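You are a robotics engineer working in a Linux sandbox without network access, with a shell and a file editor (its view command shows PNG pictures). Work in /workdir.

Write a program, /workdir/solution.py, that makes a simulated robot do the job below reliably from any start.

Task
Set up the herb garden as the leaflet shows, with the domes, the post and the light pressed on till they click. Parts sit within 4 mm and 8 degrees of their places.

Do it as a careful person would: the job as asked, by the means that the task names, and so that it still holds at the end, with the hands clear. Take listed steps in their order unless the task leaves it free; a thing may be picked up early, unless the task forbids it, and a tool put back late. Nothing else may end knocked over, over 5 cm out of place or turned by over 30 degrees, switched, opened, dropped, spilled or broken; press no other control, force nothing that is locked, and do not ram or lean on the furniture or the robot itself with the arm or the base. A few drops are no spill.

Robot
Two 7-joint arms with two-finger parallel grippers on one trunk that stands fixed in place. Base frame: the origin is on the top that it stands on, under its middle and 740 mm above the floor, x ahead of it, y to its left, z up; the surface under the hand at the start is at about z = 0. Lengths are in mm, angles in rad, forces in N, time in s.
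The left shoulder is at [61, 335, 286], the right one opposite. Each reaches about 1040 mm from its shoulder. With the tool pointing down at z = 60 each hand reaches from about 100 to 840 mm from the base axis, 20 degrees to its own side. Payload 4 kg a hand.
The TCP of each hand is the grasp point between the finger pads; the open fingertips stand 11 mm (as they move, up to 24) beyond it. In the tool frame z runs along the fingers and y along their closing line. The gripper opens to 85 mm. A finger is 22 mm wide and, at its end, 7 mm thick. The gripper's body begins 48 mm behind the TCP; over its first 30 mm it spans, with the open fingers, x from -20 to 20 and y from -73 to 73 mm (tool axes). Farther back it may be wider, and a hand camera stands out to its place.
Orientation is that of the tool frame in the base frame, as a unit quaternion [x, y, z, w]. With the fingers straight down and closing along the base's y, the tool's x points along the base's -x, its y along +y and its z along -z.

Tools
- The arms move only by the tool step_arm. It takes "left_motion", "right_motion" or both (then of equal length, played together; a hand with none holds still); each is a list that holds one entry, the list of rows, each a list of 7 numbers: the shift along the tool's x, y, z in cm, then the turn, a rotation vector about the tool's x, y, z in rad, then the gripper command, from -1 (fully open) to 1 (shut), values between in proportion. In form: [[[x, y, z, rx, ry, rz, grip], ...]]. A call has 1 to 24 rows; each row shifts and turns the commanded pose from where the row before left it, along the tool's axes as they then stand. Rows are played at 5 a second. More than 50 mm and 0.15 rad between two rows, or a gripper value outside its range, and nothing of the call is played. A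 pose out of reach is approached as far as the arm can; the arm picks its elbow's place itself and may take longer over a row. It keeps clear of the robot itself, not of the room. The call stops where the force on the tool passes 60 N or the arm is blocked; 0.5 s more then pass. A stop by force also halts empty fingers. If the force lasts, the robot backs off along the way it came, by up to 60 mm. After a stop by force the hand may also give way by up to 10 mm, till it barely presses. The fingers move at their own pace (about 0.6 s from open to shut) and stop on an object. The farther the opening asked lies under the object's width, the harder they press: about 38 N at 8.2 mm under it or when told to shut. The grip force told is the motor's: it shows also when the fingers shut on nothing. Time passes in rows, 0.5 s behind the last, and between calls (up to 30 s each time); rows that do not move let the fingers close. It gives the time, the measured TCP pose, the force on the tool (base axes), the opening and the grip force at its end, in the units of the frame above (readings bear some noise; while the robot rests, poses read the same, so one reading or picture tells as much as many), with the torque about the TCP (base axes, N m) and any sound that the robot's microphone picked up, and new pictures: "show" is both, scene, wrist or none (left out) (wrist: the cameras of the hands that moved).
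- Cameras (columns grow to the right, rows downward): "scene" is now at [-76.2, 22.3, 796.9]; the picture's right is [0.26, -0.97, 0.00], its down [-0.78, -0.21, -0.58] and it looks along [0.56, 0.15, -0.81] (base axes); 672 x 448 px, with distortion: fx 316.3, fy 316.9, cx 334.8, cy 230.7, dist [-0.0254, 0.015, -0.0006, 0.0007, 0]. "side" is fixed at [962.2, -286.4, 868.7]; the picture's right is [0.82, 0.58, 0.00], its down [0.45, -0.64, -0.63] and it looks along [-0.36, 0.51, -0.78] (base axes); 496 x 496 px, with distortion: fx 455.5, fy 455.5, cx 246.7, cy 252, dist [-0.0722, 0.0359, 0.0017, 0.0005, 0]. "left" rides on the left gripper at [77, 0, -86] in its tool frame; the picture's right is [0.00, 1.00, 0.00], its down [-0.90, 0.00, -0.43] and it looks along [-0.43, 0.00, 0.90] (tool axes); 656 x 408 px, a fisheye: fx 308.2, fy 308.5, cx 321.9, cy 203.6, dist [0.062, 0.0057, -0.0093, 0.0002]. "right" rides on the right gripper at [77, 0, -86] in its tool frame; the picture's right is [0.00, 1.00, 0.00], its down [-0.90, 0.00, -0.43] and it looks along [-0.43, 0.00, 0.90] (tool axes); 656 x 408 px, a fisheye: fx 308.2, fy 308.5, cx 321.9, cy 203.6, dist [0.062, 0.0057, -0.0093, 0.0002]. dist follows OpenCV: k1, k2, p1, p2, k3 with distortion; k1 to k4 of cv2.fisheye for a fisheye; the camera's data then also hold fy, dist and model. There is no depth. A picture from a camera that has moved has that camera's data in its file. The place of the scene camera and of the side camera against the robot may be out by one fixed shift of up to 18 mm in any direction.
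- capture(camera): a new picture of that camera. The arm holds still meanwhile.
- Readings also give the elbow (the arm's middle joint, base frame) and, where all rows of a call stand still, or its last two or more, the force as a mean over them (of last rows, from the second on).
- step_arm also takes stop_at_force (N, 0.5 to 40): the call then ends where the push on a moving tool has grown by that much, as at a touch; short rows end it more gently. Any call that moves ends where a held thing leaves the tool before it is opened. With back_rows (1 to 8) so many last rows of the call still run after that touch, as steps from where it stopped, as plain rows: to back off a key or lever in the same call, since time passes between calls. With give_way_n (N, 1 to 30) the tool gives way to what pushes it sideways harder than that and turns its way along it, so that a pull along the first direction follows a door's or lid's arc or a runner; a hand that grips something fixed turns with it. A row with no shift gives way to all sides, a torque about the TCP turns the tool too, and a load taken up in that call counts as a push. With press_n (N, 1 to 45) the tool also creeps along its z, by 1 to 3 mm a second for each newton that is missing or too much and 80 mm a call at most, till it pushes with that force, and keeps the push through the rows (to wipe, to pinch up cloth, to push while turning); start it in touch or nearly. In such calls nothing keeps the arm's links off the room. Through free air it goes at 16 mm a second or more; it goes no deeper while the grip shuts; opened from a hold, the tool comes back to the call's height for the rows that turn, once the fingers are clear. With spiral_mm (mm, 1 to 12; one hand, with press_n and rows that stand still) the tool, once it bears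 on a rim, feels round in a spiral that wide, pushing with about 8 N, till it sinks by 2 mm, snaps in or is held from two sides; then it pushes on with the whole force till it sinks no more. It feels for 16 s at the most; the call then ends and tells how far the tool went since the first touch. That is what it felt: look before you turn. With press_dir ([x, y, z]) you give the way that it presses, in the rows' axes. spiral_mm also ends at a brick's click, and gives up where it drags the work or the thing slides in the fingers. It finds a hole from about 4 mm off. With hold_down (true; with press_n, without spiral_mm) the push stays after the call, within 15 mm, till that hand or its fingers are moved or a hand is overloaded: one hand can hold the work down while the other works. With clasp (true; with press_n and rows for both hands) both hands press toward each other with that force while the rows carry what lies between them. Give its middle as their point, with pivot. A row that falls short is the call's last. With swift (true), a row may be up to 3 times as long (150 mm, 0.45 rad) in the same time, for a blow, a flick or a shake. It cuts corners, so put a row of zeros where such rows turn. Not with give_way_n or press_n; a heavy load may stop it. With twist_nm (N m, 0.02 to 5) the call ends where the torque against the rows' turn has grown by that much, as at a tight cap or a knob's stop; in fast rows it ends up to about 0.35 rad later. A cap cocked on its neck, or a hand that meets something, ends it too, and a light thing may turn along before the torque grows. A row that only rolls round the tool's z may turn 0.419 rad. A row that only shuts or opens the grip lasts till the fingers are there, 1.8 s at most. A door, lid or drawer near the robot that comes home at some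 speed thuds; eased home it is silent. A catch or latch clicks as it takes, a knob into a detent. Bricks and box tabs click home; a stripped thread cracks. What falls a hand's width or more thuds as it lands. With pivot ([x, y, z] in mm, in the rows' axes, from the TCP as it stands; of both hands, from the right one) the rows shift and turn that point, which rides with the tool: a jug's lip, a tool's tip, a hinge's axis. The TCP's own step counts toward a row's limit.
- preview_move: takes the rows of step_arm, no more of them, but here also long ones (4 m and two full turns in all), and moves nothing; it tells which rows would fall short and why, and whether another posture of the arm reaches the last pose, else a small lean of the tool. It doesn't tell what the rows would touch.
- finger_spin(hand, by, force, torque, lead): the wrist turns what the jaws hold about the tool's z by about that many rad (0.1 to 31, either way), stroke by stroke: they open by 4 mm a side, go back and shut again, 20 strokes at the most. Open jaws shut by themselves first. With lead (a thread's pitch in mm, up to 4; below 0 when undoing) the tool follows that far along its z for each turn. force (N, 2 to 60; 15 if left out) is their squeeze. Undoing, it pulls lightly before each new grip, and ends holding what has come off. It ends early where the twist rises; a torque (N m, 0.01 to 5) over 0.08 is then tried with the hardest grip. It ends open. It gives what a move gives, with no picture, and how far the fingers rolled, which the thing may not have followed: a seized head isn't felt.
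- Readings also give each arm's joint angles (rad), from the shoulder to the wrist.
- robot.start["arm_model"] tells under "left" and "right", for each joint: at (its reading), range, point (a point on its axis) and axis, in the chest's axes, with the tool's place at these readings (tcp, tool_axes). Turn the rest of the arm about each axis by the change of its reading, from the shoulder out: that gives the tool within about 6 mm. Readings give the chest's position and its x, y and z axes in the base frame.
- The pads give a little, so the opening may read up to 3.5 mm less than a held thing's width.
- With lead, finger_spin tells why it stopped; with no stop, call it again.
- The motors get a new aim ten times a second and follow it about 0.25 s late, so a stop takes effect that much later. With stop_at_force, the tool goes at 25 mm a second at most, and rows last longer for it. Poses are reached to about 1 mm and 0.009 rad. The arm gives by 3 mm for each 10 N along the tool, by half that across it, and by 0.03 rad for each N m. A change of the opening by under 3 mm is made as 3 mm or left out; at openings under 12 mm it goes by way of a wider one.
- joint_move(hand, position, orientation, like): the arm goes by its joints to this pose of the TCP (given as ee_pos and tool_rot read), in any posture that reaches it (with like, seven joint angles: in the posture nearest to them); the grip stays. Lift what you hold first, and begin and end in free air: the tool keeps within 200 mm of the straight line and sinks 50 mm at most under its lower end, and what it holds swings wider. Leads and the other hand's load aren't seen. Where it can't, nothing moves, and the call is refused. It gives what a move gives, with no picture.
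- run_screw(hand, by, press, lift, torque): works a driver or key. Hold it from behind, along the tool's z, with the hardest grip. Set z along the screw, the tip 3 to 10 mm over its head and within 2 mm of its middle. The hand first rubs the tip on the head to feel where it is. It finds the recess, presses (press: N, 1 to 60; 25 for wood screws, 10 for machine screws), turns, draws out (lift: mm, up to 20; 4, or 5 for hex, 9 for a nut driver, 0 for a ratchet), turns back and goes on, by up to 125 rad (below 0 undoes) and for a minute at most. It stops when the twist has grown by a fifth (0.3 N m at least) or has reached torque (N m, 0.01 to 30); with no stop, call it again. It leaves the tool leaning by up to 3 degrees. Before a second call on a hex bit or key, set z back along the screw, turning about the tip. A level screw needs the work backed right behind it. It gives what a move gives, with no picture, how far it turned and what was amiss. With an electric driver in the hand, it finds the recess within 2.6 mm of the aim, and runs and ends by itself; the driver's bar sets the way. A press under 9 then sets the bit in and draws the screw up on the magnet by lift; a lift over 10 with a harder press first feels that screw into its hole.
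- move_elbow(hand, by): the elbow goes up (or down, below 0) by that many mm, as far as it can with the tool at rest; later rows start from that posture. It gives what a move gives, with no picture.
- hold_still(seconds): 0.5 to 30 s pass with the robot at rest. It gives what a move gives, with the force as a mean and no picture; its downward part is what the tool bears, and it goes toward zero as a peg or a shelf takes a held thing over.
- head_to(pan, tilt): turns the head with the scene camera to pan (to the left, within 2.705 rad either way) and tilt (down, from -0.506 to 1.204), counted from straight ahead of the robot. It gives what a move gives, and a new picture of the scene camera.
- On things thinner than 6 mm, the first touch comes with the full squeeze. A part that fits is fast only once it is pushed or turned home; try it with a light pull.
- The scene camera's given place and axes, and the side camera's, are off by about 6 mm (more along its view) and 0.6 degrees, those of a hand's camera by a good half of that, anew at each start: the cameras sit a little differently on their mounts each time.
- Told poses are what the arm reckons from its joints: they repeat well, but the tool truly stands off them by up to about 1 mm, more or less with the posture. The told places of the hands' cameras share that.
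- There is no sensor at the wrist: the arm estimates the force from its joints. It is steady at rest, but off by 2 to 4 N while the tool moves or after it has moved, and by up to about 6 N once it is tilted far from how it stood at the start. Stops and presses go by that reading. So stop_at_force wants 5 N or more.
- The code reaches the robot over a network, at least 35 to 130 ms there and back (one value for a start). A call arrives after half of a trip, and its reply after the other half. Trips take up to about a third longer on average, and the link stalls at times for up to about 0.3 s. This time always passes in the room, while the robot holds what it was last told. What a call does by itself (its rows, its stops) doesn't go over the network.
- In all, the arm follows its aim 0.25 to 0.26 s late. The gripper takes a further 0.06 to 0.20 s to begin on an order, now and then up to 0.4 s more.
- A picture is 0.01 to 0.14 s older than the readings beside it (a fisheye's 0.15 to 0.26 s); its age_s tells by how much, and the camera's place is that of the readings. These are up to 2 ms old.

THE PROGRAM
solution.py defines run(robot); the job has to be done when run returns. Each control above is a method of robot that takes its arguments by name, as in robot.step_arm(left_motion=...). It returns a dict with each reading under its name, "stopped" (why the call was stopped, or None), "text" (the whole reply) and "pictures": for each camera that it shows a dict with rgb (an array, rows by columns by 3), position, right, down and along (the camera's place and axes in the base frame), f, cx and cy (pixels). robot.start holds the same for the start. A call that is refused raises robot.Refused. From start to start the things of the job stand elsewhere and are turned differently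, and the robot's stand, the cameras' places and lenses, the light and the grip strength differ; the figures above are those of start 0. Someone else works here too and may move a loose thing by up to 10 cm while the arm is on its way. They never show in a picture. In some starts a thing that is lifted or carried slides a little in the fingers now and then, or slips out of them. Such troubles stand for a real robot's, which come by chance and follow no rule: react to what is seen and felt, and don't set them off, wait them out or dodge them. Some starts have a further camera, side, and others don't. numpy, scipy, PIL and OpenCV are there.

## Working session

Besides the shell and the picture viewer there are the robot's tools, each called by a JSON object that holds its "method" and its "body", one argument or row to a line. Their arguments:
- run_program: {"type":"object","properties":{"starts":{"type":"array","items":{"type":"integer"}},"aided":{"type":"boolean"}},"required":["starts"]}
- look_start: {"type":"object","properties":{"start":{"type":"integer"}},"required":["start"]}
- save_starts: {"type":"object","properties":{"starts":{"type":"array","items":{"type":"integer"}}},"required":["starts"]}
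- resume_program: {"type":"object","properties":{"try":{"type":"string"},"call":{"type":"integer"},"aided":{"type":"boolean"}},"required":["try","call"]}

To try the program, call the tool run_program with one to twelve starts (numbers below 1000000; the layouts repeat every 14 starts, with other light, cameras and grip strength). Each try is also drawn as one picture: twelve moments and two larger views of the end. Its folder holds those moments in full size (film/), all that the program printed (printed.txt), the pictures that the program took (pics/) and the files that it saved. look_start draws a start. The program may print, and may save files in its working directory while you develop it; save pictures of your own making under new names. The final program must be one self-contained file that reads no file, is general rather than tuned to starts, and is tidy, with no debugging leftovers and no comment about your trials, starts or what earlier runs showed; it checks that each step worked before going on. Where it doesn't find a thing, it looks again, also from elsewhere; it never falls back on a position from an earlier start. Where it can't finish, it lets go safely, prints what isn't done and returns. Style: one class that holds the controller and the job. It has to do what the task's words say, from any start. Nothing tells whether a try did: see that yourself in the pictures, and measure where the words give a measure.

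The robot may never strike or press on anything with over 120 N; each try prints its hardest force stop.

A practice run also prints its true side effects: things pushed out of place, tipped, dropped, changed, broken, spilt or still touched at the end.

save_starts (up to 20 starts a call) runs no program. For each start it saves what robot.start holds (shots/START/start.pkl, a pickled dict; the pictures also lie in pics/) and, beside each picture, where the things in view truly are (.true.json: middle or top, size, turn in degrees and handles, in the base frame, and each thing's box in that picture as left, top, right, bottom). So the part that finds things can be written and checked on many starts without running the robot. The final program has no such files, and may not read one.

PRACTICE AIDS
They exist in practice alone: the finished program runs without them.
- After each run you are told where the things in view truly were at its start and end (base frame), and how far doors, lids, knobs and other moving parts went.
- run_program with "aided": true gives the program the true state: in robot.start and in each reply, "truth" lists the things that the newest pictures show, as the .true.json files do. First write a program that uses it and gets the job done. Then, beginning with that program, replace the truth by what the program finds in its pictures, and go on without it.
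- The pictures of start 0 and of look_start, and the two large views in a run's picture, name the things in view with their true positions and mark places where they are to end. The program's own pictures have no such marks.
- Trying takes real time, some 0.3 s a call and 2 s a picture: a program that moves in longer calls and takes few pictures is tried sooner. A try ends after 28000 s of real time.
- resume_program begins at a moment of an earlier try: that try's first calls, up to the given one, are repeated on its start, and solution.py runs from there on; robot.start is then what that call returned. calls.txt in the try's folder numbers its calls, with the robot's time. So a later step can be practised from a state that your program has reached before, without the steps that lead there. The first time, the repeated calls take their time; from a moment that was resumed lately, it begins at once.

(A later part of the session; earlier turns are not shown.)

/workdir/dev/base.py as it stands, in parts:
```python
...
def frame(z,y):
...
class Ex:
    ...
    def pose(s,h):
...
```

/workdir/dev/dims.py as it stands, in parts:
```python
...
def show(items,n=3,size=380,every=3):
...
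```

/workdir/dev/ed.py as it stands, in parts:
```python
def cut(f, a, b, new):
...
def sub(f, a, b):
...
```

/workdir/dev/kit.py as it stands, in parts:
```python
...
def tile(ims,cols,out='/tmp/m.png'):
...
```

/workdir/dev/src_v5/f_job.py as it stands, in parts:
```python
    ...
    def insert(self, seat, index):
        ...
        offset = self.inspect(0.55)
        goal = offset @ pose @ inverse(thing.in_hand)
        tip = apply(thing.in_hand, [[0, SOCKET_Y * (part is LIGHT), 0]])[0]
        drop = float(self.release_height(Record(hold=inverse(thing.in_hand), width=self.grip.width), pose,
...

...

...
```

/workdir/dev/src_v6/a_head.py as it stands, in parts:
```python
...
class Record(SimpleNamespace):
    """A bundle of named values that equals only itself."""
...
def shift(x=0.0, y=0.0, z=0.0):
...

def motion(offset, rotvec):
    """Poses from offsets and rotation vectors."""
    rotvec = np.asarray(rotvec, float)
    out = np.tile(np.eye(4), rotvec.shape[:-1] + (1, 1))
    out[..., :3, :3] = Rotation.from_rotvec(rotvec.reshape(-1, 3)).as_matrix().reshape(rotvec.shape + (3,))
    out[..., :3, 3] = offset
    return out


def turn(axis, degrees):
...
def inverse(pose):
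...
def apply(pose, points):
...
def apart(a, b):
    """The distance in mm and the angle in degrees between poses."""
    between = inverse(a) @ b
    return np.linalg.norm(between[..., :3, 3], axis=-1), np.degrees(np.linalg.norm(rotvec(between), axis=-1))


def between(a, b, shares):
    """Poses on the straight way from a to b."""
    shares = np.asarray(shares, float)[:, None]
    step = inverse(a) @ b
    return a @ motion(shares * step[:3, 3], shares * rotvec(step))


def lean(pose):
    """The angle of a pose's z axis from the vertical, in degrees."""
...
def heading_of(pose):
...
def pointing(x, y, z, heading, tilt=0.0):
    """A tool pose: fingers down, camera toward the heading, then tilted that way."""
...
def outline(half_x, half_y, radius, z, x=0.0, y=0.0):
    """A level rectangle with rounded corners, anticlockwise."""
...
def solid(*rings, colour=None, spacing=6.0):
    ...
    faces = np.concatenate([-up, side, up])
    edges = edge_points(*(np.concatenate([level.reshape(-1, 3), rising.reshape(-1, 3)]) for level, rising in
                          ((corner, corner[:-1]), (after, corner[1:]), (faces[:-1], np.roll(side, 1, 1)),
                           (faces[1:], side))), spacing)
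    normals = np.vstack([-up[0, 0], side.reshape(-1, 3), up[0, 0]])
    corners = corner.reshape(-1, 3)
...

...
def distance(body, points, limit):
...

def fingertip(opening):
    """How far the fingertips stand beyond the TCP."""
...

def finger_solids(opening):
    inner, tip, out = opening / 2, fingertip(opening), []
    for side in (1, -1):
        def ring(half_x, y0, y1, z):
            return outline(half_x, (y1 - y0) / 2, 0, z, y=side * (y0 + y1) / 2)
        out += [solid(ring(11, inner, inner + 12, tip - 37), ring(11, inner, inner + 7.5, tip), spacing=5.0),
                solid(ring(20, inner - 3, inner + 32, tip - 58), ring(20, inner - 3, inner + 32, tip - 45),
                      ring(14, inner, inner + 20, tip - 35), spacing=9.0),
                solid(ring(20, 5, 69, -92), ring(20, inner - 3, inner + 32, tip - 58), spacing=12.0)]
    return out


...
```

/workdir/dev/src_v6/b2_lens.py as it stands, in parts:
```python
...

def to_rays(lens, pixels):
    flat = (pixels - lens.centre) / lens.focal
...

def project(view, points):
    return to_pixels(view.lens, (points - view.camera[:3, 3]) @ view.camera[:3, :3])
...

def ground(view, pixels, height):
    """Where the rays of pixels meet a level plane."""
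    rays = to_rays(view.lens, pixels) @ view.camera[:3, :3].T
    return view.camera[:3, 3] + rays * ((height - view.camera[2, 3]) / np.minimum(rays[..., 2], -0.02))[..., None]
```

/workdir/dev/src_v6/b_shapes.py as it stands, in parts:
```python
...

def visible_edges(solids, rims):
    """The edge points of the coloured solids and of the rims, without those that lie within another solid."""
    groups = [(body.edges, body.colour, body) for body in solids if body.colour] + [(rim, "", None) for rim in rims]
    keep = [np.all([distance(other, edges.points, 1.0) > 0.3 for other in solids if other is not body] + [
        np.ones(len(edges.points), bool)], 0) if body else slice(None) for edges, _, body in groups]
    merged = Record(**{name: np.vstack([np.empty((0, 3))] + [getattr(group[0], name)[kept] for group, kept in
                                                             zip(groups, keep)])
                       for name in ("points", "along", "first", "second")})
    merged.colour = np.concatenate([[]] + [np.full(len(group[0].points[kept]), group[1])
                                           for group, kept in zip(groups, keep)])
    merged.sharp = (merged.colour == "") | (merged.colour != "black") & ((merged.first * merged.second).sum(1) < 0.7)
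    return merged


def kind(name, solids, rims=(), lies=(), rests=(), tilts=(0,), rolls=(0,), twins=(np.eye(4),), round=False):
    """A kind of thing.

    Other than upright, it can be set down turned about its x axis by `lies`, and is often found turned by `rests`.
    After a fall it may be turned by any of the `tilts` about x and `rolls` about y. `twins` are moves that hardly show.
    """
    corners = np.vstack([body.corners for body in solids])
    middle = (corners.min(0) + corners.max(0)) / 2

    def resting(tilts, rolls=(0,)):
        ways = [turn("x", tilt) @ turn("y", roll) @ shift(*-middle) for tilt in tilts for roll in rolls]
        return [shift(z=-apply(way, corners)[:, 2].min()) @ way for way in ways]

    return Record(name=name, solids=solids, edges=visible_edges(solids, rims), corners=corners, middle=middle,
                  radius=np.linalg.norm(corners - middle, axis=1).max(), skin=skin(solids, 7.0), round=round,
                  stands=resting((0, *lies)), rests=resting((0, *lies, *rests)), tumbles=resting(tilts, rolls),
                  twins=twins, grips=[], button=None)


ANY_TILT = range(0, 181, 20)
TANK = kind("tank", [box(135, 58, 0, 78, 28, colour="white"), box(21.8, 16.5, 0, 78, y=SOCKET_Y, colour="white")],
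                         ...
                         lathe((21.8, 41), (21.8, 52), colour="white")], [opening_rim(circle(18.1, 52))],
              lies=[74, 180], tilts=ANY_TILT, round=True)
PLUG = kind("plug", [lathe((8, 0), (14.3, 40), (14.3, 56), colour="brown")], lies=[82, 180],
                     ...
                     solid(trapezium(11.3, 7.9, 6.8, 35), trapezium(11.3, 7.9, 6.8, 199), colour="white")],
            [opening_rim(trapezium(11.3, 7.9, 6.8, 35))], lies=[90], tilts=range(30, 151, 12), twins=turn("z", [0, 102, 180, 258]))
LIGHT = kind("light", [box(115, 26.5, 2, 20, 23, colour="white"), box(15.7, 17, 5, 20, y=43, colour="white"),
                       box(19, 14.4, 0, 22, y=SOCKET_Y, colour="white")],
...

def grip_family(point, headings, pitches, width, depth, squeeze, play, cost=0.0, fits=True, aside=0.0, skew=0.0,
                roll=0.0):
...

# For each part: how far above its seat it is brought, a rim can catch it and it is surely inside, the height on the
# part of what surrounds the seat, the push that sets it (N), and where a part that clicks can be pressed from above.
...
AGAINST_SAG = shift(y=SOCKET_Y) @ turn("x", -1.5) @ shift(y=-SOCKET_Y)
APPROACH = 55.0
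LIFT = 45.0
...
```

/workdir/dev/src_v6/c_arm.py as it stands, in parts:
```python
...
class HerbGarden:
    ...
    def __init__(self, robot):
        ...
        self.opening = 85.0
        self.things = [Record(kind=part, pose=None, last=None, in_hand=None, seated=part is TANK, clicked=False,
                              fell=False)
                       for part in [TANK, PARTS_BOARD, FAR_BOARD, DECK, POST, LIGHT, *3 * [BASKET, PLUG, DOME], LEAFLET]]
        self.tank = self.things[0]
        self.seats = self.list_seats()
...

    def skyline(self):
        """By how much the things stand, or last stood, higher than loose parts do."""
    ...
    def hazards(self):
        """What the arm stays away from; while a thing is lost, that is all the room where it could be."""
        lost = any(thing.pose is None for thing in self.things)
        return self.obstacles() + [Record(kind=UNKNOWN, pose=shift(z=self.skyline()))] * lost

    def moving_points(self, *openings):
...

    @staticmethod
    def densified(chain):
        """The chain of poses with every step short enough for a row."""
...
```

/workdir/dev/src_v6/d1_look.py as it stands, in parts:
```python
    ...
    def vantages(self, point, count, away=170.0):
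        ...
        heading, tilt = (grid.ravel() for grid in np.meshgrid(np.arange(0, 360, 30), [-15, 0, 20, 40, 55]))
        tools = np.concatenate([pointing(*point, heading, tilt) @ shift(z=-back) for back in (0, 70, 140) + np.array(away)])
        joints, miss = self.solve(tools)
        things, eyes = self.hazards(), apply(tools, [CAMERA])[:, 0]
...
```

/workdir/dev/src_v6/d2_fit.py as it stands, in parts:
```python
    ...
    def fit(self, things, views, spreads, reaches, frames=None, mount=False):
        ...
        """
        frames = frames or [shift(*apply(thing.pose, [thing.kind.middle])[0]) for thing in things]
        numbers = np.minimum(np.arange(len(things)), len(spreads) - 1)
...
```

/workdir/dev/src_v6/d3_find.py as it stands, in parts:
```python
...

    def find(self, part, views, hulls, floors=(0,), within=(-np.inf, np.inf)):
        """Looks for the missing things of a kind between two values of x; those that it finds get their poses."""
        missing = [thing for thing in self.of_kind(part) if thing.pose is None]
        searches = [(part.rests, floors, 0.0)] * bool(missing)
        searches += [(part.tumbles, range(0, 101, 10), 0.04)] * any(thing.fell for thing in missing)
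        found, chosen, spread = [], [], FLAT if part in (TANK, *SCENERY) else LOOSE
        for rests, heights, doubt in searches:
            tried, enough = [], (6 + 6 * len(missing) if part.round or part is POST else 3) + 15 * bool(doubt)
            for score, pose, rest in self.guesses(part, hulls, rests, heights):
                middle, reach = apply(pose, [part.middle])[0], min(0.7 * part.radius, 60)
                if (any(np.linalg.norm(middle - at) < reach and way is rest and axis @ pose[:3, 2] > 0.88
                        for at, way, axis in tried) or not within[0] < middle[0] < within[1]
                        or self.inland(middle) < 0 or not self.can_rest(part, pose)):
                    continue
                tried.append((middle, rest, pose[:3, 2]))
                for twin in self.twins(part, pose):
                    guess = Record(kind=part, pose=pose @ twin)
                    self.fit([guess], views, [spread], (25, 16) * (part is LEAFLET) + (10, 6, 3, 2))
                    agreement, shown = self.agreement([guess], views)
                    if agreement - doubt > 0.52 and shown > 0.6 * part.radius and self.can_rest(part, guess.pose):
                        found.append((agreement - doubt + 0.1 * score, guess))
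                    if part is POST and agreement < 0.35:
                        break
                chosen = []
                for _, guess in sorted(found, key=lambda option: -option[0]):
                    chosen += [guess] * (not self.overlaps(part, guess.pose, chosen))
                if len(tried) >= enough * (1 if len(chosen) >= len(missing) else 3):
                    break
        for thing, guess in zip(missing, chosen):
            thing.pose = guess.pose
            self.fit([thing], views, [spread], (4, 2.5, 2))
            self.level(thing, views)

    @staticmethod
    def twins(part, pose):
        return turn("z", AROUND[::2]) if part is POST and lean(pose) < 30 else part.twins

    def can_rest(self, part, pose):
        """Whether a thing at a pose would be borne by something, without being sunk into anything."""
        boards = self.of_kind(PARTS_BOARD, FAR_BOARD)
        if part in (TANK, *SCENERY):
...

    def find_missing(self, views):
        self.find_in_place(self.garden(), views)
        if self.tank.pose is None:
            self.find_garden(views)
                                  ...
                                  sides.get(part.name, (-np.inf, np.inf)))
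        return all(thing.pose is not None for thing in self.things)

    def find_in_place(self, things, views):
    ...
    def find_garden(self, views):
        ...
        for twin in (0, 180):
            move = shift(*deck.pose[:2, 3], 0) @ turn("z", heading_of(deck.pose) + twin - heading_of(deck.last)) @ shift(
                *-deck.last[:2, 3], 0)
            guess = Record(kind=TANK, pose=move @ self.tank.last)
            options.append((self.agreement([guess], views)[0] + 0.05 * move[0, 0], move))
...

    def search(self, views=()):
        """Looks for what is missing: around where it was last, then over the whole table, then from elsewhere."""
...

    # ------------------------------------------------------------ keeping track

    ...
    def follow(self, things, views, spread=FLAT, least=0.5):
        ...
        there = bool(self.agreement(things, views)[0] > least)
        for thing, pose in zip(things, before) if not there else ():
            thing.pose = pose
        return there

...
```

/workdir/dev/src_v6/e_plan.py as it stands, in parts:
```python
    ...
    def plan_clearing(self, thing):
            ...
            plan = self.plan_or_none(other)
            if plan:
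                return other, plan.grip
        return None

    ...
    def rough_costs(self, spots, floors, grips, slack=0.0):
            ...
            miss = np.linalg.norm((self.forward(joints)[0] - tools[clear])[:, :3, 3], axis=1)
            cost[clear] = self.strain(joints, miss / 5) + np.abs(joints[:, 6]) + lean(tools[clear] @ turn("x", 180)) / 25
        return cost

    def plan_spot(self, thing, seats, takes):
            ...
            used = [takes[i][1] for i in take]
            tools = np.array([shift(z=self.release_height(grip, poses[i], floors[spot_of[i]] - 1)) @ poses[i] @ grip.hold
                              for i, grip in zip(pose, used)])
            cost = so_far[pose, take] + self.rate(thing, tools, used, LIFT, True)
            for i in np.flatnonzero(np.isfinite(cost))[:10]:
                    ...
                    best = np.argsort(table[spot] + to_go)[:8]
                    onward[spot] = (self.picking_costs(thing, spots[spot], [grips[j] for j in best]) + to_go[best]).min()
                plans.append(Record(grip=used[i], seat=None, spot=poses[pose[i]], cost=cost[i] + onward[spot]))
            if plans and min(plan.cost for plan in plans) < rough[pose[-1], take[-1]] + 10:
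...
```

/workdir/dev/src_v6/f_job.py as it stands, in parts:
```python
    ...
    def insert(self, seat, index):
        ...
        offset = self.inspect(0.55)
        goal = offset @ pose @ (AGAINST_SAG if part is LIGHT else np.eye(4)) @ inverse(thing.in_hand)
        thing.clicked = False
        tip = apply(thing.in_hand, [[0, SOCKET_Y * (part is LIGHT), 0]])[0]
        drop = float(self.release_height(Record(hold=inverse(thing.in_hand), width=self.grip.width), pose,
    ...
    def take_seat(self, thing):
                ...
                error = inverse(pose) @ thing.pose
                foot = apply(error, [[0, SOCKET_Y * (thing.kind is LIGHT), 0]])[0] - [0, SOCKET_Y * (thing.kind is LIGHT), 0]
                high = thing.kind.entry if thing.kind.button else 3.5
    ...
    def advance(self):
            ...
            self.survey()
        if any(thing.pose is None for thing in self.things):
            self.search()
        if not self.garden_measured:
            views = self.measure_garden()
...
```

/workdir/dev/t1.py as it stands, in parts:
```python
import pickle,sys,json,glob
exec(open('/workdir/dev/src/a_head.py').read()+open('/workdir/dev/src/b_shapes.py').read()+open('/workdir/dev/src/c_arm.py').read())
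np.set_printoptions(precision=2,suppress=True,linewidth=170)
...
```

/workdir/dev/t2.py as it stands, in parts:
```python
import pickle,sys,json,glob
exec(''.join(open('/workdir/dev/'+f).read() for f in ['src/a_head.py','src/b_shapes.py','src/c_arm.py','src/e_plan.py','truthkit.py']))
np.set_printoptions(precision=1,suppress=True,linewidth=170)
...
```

```bash
cd /workdir; cat > /tmp/e.py <<'EOF'
exec(open('/workdir/dev/ed.py').read())
# ---- a_head
sub('a_head.py','''def motion(offset, rotvec):
    """Poses from offsets and rotation vectors."""
    rotvec = np.asarray(rotvec, float)
    out = np.tile(np.eye(4), rotvec.shape[:-1] + (1, 1))
    out[..., :3, :3] = Rotation.from_rotvec(rotvec.reshape(-1, 3)).as_matrix().reshape(rotvec.shape + (3,))
''','''def motion(offset, rotation):
    """Poses from offsets and rotation vectors."""
    rotation = np.asarray(rotation, float)
    out = np.tile(np.eye(4), rotation.shape[:-1] + (1, 1))
    out[..., :3, :3] = Rotation.from_rotvec(rotation.reshape(-1, 3)).as_matrix().reshape(rotation.shape + (3,))
''')
sub('a_head.py','''    between = inverse(a) @ b
    return np.linalg.norm(between[..., :3, 3], axis=-1), np.degrees(np.linalg.norm(rotvec(between), axis=-1))
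''','''    step = inverse(a) @ b
    return np.linalg.norm(step[..., :3, 3], axis=-1), np.degrees(np.linalg.norm(rotvec(step), axis=-1))
''')
sub('a_head.py','''    edges = edge_points(*(np.concatenate([level.reshape(-1, 3), rising.reshape(-1, 3)]) for level, rising in
                          ((corner, corner[:-1]), (after, corner[1:]), (faces[:-1], np.roll(side, 1, 1)),
                           (faces[1:], side))), spacing)
''','''    level = corner, after, faces[:-1], faces[1:]
    rising = corner[:-1], corner[1:], np.roll(side, 1, 1), side
    edges = edge_points(*(np.vstack([a.reshape(-1, 3), b.reshape(-1, 3)]) for a, b in zip(level, rising)), spacing)
''')
sub('a_head.py','''def fingertip(opening):''','''# ---------------------------------------------------------------- the hand

def fingertip(opening):''')
sub('a_head.py','''def finger_solids(opening):
    inner, tip, out = opening / 2, fingertip(opening), []
    for side in (1, -1):
        def ring(half_x, y0, y1, z):
            return outline(half_x, (y1 - y0) / 2, 0, z, y=side * (y0 + y1) / 2)
        out += [solid(ring(11, inner, inner + 12, tip - 37), ring(11, inner, inner + 7.5, tip), spacing=5.0),
                solid(ring(20, inner - 3, inner + 32, tip - 58), ring(20, inner - 3, inner + 32, tip - 45),
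                      ring(14, inner, inner + 20, tip - 35), spacing=9.0),
                solid(ring(20, 5, 69, -92), ring(20, inner - 3, inner + 32, tip - 58), spacing=12.0)]
    return out
''','''def finger_solids(opening):
    """The tip, the knuckle and the link of each finger."""
    inner, tip = opening / 2, fingertip(opening)
    pieces = ((5.0, [(11, inner, inner + 12, tip - 37), (11, inner, inner + 7.5, tip)]),
              (9.0, [(20, inner - 3, inner + 32, tip - 58), (20, inner - 3, inner + 32, tip - 45),
                     (14, inner, inner + 20, tip - 35)]),
              (12.0, [(20, 5, 69, -92), (20, inner - 3, inner + 32, tip - 58)]))
    return [solid(*(outline(half_x, (y1 - y0) / 2, 0, z, y=side * (y0 + y1) / 2) for half_x, y0, y1, z in rings),
                  spacing=spacing) for side in (1, -1) for spacing, rings in pieces]
''')
# ---- lens
cut('b2_lens.py','def to_rays','def project','')
cut('b2_lens.py','\n\ndef ground',None,'')
# ---- shapes
cut('b_shapes.py','def visible_edges','ANY_TILT','''def visible_edges(solids, rims):
    """The edge points of the coloured solids and of the rims, without those that lie within another solid."""
    groups = [(rim, "", np.ones(len(rim.points), bool)) for rim in rims]
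    for body in solids:
        if body.colour:
            gaps = [distance(other, body.edges.points, 1.0) for other in solids if other is not body]
            groups.append((body.edges, body.colour, np.min(gaps + [np.ones(len(body.edges.points))], 0) > 0.3))
    merged = Record(**{name: np.vstack([np.empty((0, 3))] + [getattr(edges, name)[kept] for edges, _, kept in groups])
                       for name in ("points", "along", "first", "second")})
    merged.colour = np.array([colour for _, colour, kept in groups for _ in range(kept.sum())], str)
    merged.sharp = (merged.colour == "") | ((merged.first * merged.second).sum(1) < 0.7)
    return merged


def kind(name, solids, rims=(), lies=(), rests=(), tilts=(0,), rolls=(0,), twins=(np.eye(4),), is_round=False):
    """A kind of thing.

    Other than upright, it can be set down turned about its x axis by `lies`, and is often found turned by `rests`.
    After a fall it may be turned by any of the `tilts` about x and `rolls` about y. `twins` are moves that hardly show.
    """
    corners = np.vstack([body.corners for body in solids])
    middle = (corners.min(0) + corners.max(0)) / 2

    def resting(about_x, about_y=(0,)):
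        ways = [turn("x", tilt) @ turn("y", roll) @ shift(*-middle) for tilt in about_x for roll in about_y]
        return [shift(z=-apply(way, corners)[:, 2].min()) @ way for way in ways]

    return Record(name=name, solids=solids, edges=visible_edges(solids, rims), corners=corners, middle=middle,
                  radius=np.linalg.norm(corners - middle, axis=1).max(), skin=skin(solids, 7.0), round=is_round,
                  stands=resting((0, *lies)), rests=resting((0, *lies, *rests)), tumbles=resting(tilts, rolls),
                  twins=twins, grips=[], button=None)


''')
s=open('/workdir/dev/src/b_shapes.py').read().replace(' round=True',' is_round=True'); open('/workdir/dev/src/b_shapes.py','w').write(s)
sub('b_shapes.py','''lies=[90], tilts=range(30, 151, 12), twins=turn("z", [0, 102, 180, 258]))''','''lies=[90], tilts=range(30, 151, 12),
            twins=turn("z", [0, 102, 180, 258]))''')
sub('b_shapes.py','''def grip_family(''','''# ---------------------------------------------------------------- gripping and fitting

def grip_family(''')
cut('b_shapes.py','# For each part: how far','APPROACH = 55.0','''
def goes_in(part, lead, entry, inside, ledge=0, push=0, button=None, foot=(0, 0, 0)):
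    """Tells how a part goes into its seat.

    It is brought `lead` above the seat. From `entry` down a rim can catch its `foot`, and under `inside` it is surely
    in. What surrounds the seat reaches up to `ledge` on the part. A `push` in N sets it, and a part that clicks can
    also be pressed home on its `button`.
    """
    vars(part).update(lead=lead, entry=entry, inside=inside, ledge=ledge, push=push, button=button, foot=np.array(foot))


goes_in(DECK, 35, 6, 3.5, push=8)
goes_in(BASKET, 60, 39, 5, ledge=39)
goes_in(PLUG, 70, 49, 5, ledge=49)
goes_in(DOME, 40, 9, 4, ledge=-1, push=22, button=(0, 0, 28.5))
goes_in(POST, 55, 28, 16, push=30, button=(0, 0, 199))
goes_in(LIGHT, 40, 17, 12.5, push=34, button=(0, SOCKET_Y, 22), foot=(0, SOCKET_Y, 0))

''')
# ---- arm
sub('c_arm.py','''        self.things = [Record(kind=part, pose=None, last=None, in_hand=None, seated=part is TANK, clicked=False,
                              fell=False)
                       for part in [TANK, PARTS_BOARD, FAR_BOARD, DECK, POST, LIGHT, *3 * [BASKET, PLUG, DOME], LEAFLET]]
''','''        parts = [TANK, PARTS_BOARD, FAR_BOARD, DECK, POST, LIGHT, *3 * [BASKET, PLUG, DOME], LEAFLET]
        self.things = [Record(kind=part, pose=None, last=None, in_hand=None, seated=part is TANK, clicked=False,
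                              fell=False) for part in parts]
''')
sub('d1_look.py','''        tools = np.concatenate([pointing(*point, heading, tilt) @ shift(z=-back) for back in (0, 70, 140) + np.array(away)])
''','''        tools = np.concatenate([pointing(*point, heading, tilt) @ shift(z=-away - more) for more in (0, 70, 140)])
''')
sub('d3_find.py','''            move = shift(*deck.pose[:2, 3], 0) @ turn("z", heading_of(deck.pose) + twin - heading_of(deck.last)) @ shift(
                *-deck.last[:2, 3], 0)
''','''            swing = turn("z", heading_of(deck.pose) + twin - heading_of(deck.last))
            move = shift(*deck.pose[:2, 3], 0) @ swing @ shift(*-deck.last[:2, 3], 0)
''')
sub('e_plan.py','''            cost[clear] = self.strain(joints, miss / 5) + np.abs(joints[:, 6]) + lean(tools[clear] @ turn("x", 180)) / 25
''','''            slant = lean(tools[clear] @ turn("x", 180))
            cost[clear] = self.strain(joints, miss / 5) + np.abs(joints[:, 6]) + slant / 25
''')
sub('e_plan.py','''            tools = np.array([shift(z=self.release_height(grip, poses[i], floors[spot_of[i]] - 1)) @ poses[i] @ grip.hold
                              for i, grip in zip(pose, used)])
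''','''            drops = [self.release_height(grip, poses[i], floors[spot_of[i]] - 1) for i, grip in zip(pose, used)]
            tools = shift(z=drops) @ poses[pose] @ np.array([grip.hold for grip in used])
''')
sub('e_plan.py','''                    onward[spot] = (self.picking_costs(thing, spots[spot], [grips[j] for j in best]) + to_go[best]).min()
''','''                    picking = self.picking_costs(thing, spots[spot], [grips[j] for j in best])
                    onward[spot] = (picking + to_go[best]).min()
''')
sub('f_job.py','''        goal = offset @ pose @ (AGAINST_SAG if part is LIGHT else np.eye(4)) @ inverse(thing.in_hand)
''','''        goal = offset @ pose @ inverse(thing.in_hand)
''')
sub('f_job.py','''apply(thing.in_hand, [[0, SOCKET_Y * (part is LIGHT), 0]])[0]''','''apply(thing.in_hand, [part.foot])[0]''')
sub('f_job.py','''apply(error, [[0, SOCKET_Y * (thing.kind is LIGHT), 0]])[0] - [0, SOCKET_Y * (thing.kind is LIGHT), 0]''','''apply(error, [thing.kind.foot])[0] - thing.kind.foot''')
EOF
python /tmp/e.py; dev/mk.sh final; awk 'length>120{print FILENAME": "FNR": "length}' dev/src/*.py; grep -n "to_rays\|ground(" solution.py dev/dbg.py dev/truthkit.py; python - <<'EOF'
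import glob,numpy as np
def load(d):
    ns={}; exec(''.join(open(f).read() for f in sorted(glob.glob(d+'/*.py'))),ns); return ns
a,b=load('dev/src_v6'),load('dev/src')
for w in (0,30,85): print(np.allclose(a['hand_points'](w),b['hand_points'](w)))
for k in 'TANK DECK BASKET PLUG DOME POST LIGHT PARTS_BOARD FAR_BOARD LEAFLET'.split():
    ea,eb=a[k].edges,b[k].edges
    srt=lambda e: np.c_[e.points,e.along,e.first,e.second][np.lexsort(np.round(np.c_[e.points,e.along,e.first],3).T)]
    print(k,np.allclose(srt(ea),srt(eb)),ea.sharp.sum(),eb.sharp.sum(),set(eb.colour), [getattr(a[k],n,None)==getattr(b[k],n,None) for n in 'lead entry inside ledge push button'.split()])
EOF
```

```text
True
True
True
TANK True 489 489 {np.str_(''), np.str_('white')} [True, True, True, True, True, True]
DECK True 96 468 {np.str_(''), np.str_('black')} [True, True, True, True, True, True]
BASKET True 160 160 {np.str_(''), np.str_('white')} [True, True, True, True, True, True]
PLUG True 64 64 {np.str_('brown')} [True, True, True, True, True, True]
DOME True 64 64 {np.str_('blue')} [True, True, True, True, True, True]
POST True 140 198 {np.str_(''), np.str_('black'), np.str_('white')} [True, True, True, True, True, True]
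LIGHT True 274 274 {np.str_('white')} [True, True, True, True, True, True]
PARTS_BOARD True 500 500 {np.str_(''), np.str_('green')} [True, True, True, True, True, True]
FAR_BOARD True 420 420 {np.str_('green')} [True, True, True, True, True, True]
LEAFLET True 174 174 {np.str_('white')} [True, True, True, True, True, True]
```

```bash
cd /workdir; for r in 028 029 030 031; do echo $r $(grep -h " garden tank" runs/${r}_*/log.txt | grep -o "deck [0-9.]*" | awk '{s+=$2; if(m==""||$2<m)m=$2}END{print s/NR, m, NR}') "| in hand" $(grep -h "in hand.*deck at" runs/${r}_*/log.txt | grep -o "agree [0-9.]*" | awk '{s+=$2; if(m==""||$2<m)m=$2}END{print s/NR, m, NR}'); done; python dev/t24.py 028 029 | grep -i deck | head -5;  python dev/t24.py 030 031 | grep -i deck | head -5
```

```text
028 0.82875 0.75 16 | in hand 0.846875 0.79 16
029 0.851818 0.73 11 | in hand 0.851667 0.76 12
030 0.852143 0.79 14 | in hand 0.865385 0.84 13
031 0.8075 0.71 12 | in hand 0.84 0.79 12
Counter({'basket': 87, 'plug': 84, 'dome': 84, 'post': 62, 'light': 44, 'deck': 28})
Counter({'basket': 66, 'plug': 66, 'dome': 66, 'post': 61, 'light': 44, 'deck': 25})
```

```bash
cd /workdir; grep -n "\] \* \|) \* (\| \* bool\| \* int(" dev/src/[c-f]*.py | cut -c1-190
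```

```text
dev/src/c_arm.py:63:        steps = motion(0.0, (joints - self.joint_readings)[..., None] * self.joint_axes)
dev/src/c_arm.py:149:        return self.obstacles() + [Record(kind=UNKNOWN, pose=shift(z=self.skyline()))] * lost
dev/src/c_arm.py:167:                                points[:, 5] + shares[1::2] * (flange - points[:, 5])])
dev/src/c_arm.py:250:        self.play([self.tool()] * 2)
dev/src/c_arm.py:262:        choices = [first + (top - first) * ramp(share - delay) - (top - last) * (1 - ramp(1 - share))
dev/src/d2_fit.py:27:        across = unit(along[:, ::-1] * [1, -1])
dev/src/d2_fit.py:33:        line = pixels[:, None] + steps[:, None] * across[:, None]
dev/src/d2_fit.py:34:        band = line[:, :, None] + np.array([-0.3, 0, 0.3])[:, None] * along[:, None, None]
dev/src/d2_fit.py:41:        strength = change / (change + 0.15) * (0.4 + leaving) * (sample(view.clear, line) > 0.99)
dev/src/d2_fit.py:71:                        for column, frame, sign in [(number, frames[number], 1)] + [(-1, view.camera, -1)] * mount:
dev/src/d3_find.py:57:        searches = [(part.rests, floors, 0.0)] * bool(missing)
dev/src/d3_find.py:58:        searches += [(part.tumbles, range(0, 101, 10), 0.04)] * any(thing.fell for thing in missing)
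dev/src/d3_find.py:61:            tried, enough = [], (6 + 6 * len(missing) if part.round or part is POST else 3) + 15 * bool(doubt)
dev/src/d3_find.py:71:                    self.fit([guess], views, [spread], (25, 16) * (part is LEAFLET) + (10, 6, 3, 2))
dev/src/d3_find.py:79:                    chosen += [guess] * (not self.overlaps(part, guess.pose, chosen))
dev/src/d3_find.py:250:        rounds = [lambda: self.vantages(np.r_[places[0][:2], 40], 4, 200.0)] * bool(places)
dev/src/d3_find.py:251:        rounds += [lambda: [shift(z=self.skyline()) @ pointing(*place) for place in SURVEY]] * (not views)
dev/src/d3_find.py:305:                gone += [thing] * (not self.follow([thing], views, STEADY, 0.45))
dev/src/d3_find.py:339:        rolls = [0] + both_ways(7, 14) * (part is POST and self.grip.width > 20)
dev/src/d3_find.py:345:        for swing in both_ways(7, 15, 25) * (not part.round):
dev/src/d3_find.py:346:            tries += [(swing, near, doubt)] + [(swing, far, 0.25)] * (part is LIGHT)
dev/src/e_plan.py:124:        fingers, options, strokes = [Record(width=0.0, wide=0.0)] * len(tilt), [], []
dev/src/f_job.py:69:        self.as_gripped = shift(*(inverse(self.tool()) @ goal)[:3, 3] * [1, 0, 1]) @ inverse(holds)
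dev/src/f_job.py:157:        self.play([self.tool()] * rows, **self.pressing(force), **options)
dev/src/f_job.py:222:        cost = self.rate(thing, tools, [Record(width=0.0, wide=0.0)] * len(tools), LIFT) + tilt
dev/src/f_job.py:299:            plans += [(thing, plan)] * bool(plan)
dev/src/f_job.py:324:            for grip in [measured] + [self.grip] * int(max(apart(measured.hold, self.grip.hold)) < 3.5):
dev/src/f_job.py:367:            amiss += [seat.thing] * int(shown > 30 and agreement < 0.35)
dev/src/f_job.py:384:        self.failed_aims += [self.aim] * (self.aim is not None)
```

```bash
cd /workdir; cat > /tmp/e.py <<'EOF'
exec(open('/workdir/dev/ed.py').read())
sub('c_arm.py','''        lost = any(thing.pose is None for thing in self.things)
        return self.obstacles() + [Record(kind=UNKNOWN, pose=shift(z=self.skyline()))] * lost
''','''        unknown = [Record(kind=UNKNOWN, pose=shift(z=self.skyline()))] if self.missing() else []
        return self.obstacles() + unknown
''')
sub('c_arm.py','''    def skyline(self):''','''    def missing(self):
        return [thing for thing in self.things if thing.pose is None]

    def skyline(self):''')
sub('d2_fit.py','''                        for column, frame, sign in [(number, frames[number], 1)] + [(-1, view.camera, -1)] * mount:
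                            pull = sign * found.pull @ frame[:3, :3]
                            block[:, column] = np.c_[pull, np.cross(apply(inverse(frame), found.points), pull)]
''','''                        block[:, number] = leverage(found, frames[number])
                        if mount:
                            block[:, -1] = -leverage(found, view.camera)
''')
sub('d2_fit.py','''        frames = frames or [shift''','''        def leverage(found, frame):
            pull = found.pull @ frame[:3, :3]
            return np.c_[pull, np.cross(apply(inverse(frame), found.points), pull)]

        frames = frames or [shift''')
cut('d3_find.py','    def find(self','    @staticmethod\n    def twins','''    def find(self, part, views, hulls, floors=(0,), within=(-np.inf, np.inf)):
        """Looks for the missing things of a kind between two values of x; those that it finds get their poses."""
        missing = [thing for thing in self.missing() if thing.kind is part]
        if not missing:
            return
        enough = 6 + 6 * len(missing) if part.round or part is POST else 3
        searches = [(part.rests, floors, 0.0, enough)]
        if any(thing.fell for thing in missing):
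            searches.append((part.tumbles, range(0, 101, 10), 0.04, enough + 15))
        found, chosen = [], []
        for rests, heights, doubt, enough in searches:
            tried = []
            for score, pose, rest in self.guesses(part, hulls, rests, heights):
                middle, reach = apply(pose, [part.middle])[0], min(0.7 * part.radius, 60)
                if (any(np.linalg.norm(middle - at) < reach and way is rest and axis @ pose[:3, 2] > 0.88
                        for at, way, axis in tried) or not within[0] < middle[0] < within[1]
                        or self.inland(middle) < 0 or not self.can_rest(part, pose)):
                    continue
                tried.append((middle, rest, pose[:3, 2]))
                found += [(agreement - doubt + 0.1 * score, guess)
                          for agreement, guess in self.try_guess(part, pose, views) if agreement - doubt > 0.52]
                chosen = []
                for _, guess in sorted(found, key=lambda option: -option[0]):
                    if not self.overlaps(part, guess.pose, chosen):
                        chosen.append(guess)
                if len(tried) >= enough * (1 if len(chosen) >= len(missing) else 3):
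                    break
        for thing, guess in zip(missing, chosen):
            thing.pose = guess.pose
            self.fit([thing], views, [FLAT if part in (TANK, *SCENERY) else LOOSE], (4, 2.5, 2))
            self.level(thing, views)

    def try_guess(self, part, pose, views):
        """Fits a guessed pose and its twins to the views; yields those that could be true, with their agreements."""
        reaches = (25, 16, 10, 6, 3, 2) if part is LEAFLET else (10, 6, 3, 2)
        for twin in self.twins(part, pose):
            guess = Record(kind=part, pose=pose @ twin)
            self.fit([guess], views, [FLAT if part in (TANK, *SCENERY) else LOOSE], reaches)
            agreement, shown = self.agreement([guess], views)
            if part is POST and agreement < 0.35:
                return
            if agreement > 0.5 and shown > 0.6 * part.radius and self.can_rest(part, guess.pose):
                yield agreement, guess

''')
sub('d3_find.py','''        return all(thing.pose is not None for thing in self.things)
''','''        return not self.missing()
''')
sub('d3_find.py','''    def find_missing(self, views):
''','''    def find_missing(self, views):
        """Looks for all missing things in the views; returns whether none is missing any more."""
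''')
cut('d3_find.py','    def search(self','    # ------------------------------------------------------------ keeping track','''    def search_rounds(self, surveyed):
        """Tool poses to look from, round by round: where a missing thing was, over the whole table, then elsewhere."""
        places = [apply(thing.last, [thing.kind.middle])[0] for thing in self.missing() if thing.last is not None]
        if places:
            yield self.vantages(np.r_[places[0][:2], 40], 4, 200.0)
        if not surveyed:
            yield [shift(z=self.skyline()) @ pointing(*place) for place in SURVEY]
        for x in (230, 450, 700, 950):
            yield np.concatenate([self.vantages(np.array([x, y, 20.0]), 3) for y in (60, 340)])

    def search(self, views=()):
        """Looks for what is missing till it is found. From the third round on, a part may lie in any way."""
        views = list(views)
        for number, tools in enumerate(self.search_rounds(bool(views))):
            for thing in self.missing():
                thing.fell |= number >= 2 and bool(thing.kind.grips) and not thing.seated
            fresh = self.look_from(tools)
            views += fresh
            self.lose_moved(fresh, self.garden())
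            if self.find_missing(views):
                return
        self.things = [thing for thing in self.things if thing.pose is not None or thing.kind not in SCENERY]
        if self.missing():
            raise Stuck("not found: " + ", ".join(thing.kind.name for thing in self.missing()))

''')
sub('d3_find.py','''                gone += [thing] * (not self.follow([thing], views, STEADY, 0.45))
                thing.pose = pose
''','''                if not self.follow([thing], views, STEADY, 0.45):
                    gone.append(thing)
                thing.pose = pose
''')
sub('d3_find.py','''        for thing, pose in zip(things, before) if not there else ():
            thing.pose = pose
''','''        if not there:
            for thing, pose in zip(things, before):
                thing.pose = pose
''')
sub('d3_find.py','''        rolls = [0] + both_ways(7, 14) * (part is POST and self.grip.width > 20)
''','''        rolls = [0] + both_ways(7, 14) if part is POST and self.grip.width > 20 else [0]
''')
sub('d3_find.py','''        for swing in both_ways(7, 15, 25) * (not part.round):
            tries += [(swing, near, doubt)] + [(swing, far, 0.25)] * (part is LIGHT)
''','''        if not part.round:
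            tries += [(swing, near, doubt) for swing in both_ways(7, 15, 25)]
        if part is LIGHT:
            tries += [(swing, far, 0.25) for swing in both_ways(7, 15, 25)]
''')
sub('f_job.py','''            plans += [(thing, plan)] * bool(plan)
''','''            if plan:
                plans.append((thing, plan))
''')
sub('f_job.py','''            for grip in [measured] + [self.grip] * int(max(apart(measured.hold, self.grip.hold)) < 3.5):
''','''            as_planned = max(apart(measured.hold, self.grip.hold)) < 3.5
            for grip in [measured, self.grip] if as_planned else [measured]:
''')
sub('f_job.py','''            amiss += [seat.thing] * int(shown > 30 and agreement < 0.35)
''','''            if shown > 30 and agreement < 0.35:
                amiss.append(seat.thing)
''')
sub('f_job.py','''        self.failed_aims += [self.aim] * (self.aim is not None)
''','''        if self.aim is not None:
            self.failed_aims.append(self.aim)
''')
sub('f_job.py','''        if any(thing.pose is None for thing in self.things):
            self.search()
''','''        if self.missing():
            self.search()
''')
EOF
python /tmp/e.py; dev/mk.sh; awk 'length>120{print FILENAME": "FNR": "length}' dev/src/*.py; cat dev/t18.py | head -30
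```

```text
exec(open('/workdir/dev/kit.py').read())
np.set_printoptions(precision=1)
# replay the survey of a debug run
for a in sys.argv[1:]:
    d=glob.glob('runs/'+a)[0]
    if os.path.exists(d+'/s0.pkl'):
        g,recs=loadrun(d,[f's{i}' for i in range(13) if i!=1])
    else:
        g,recs=loadrun(d,['v%03d'%i for i in range(12)])
    truth=pickle.load(open(d+'/start.pkl','rb')).get('truth',[])+sum([r['truth'] for r in recs],[])
    t0=time.time(); g.look_from=lambda tools:g.views
    g.search=lambda v=():(_ for _ in ()).throw(Stuck('missing '+str([t.kind.name for t in g.things if t.pose is None])))
    try: g.survey()
    except Stuck as e: print(a,e); continue
    print(a,'%.0fs'%(time.time()-t0),twist(g.mount),' '.join('%.2f'%g.agreement([t],g.views)[0] for t in g.of_kind(*SCENERY)))
    if not truth: continue
    off=centre(g.tank)-[t for t in truth if 'tank' in t['name']][0]['centre']
    for t in g.things[:15]:
        m=[u for u in truth if u['name'].split()[-1]==t.kind.name.split()[-1]]
        if not m: continue
        u=min(m,key=lambda u:np.linalg.norm(centre(t)-u['centre'])); ag=g.agreement([t],g.views)[0]; e=centre(t)-u['centre']-off
        dy=0 if t.kind.round or t.kind is POST else (yaw(t.pose)-u['yaw']+180)%360-180
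        if t.kind in (DECK,FAR_BOARD): dy=(dy+90)%180-90
        if ag<.62 or abs(dy)>1.5 or np.linalg.norm(e)>2.2 or abs(lean(t.pose)-u['tilt'])>2.5 or t.kind is POST and t.pose[2,1]<.9: print('   %-12s'%t.kind.name,e,'tilt %.1f/%d'%(lean(t.pose),u['tilt']),'dyaw %.1f agree %.2f'%(dy,ag))
```

```bash
cd /workdir; (python dev/t18.py 031_start68 031_start69 031_start70) & (python dev/t18.py 030_start64 028_start51 028_start57); wait
```

```text
030_start64 44s [ 0.4 -2.1  1.   0.2 -0.2  0.1] 0.83 0.85 0.72
028_start51 43s [-0.8 -3.9 -5.4 -0.1 -0.2  0.2] 0.81 0.80 0.74
   plug         [-2.8 -0.4 -2. ] tilt 4.6/0 dyaw 0.0 agree 0.82
028_start57 45s [ 1.1  1.4 -1.5  0.3  0.   0. ] 0.85 0.86 0.75
031_start68 44s [ 1.8 -0.2  5.6  0.1  0.   0.3] 0.85 0.88 0.71
031_start69 40s [-0.6  0.7 -5.3  0.4  0.   0.2] 0.79 0.85 0.71
031_start70 49s [ 3.5  2.6  4.5 -0.1 -0.4  0.3] 0.82 0.86 0.75
```

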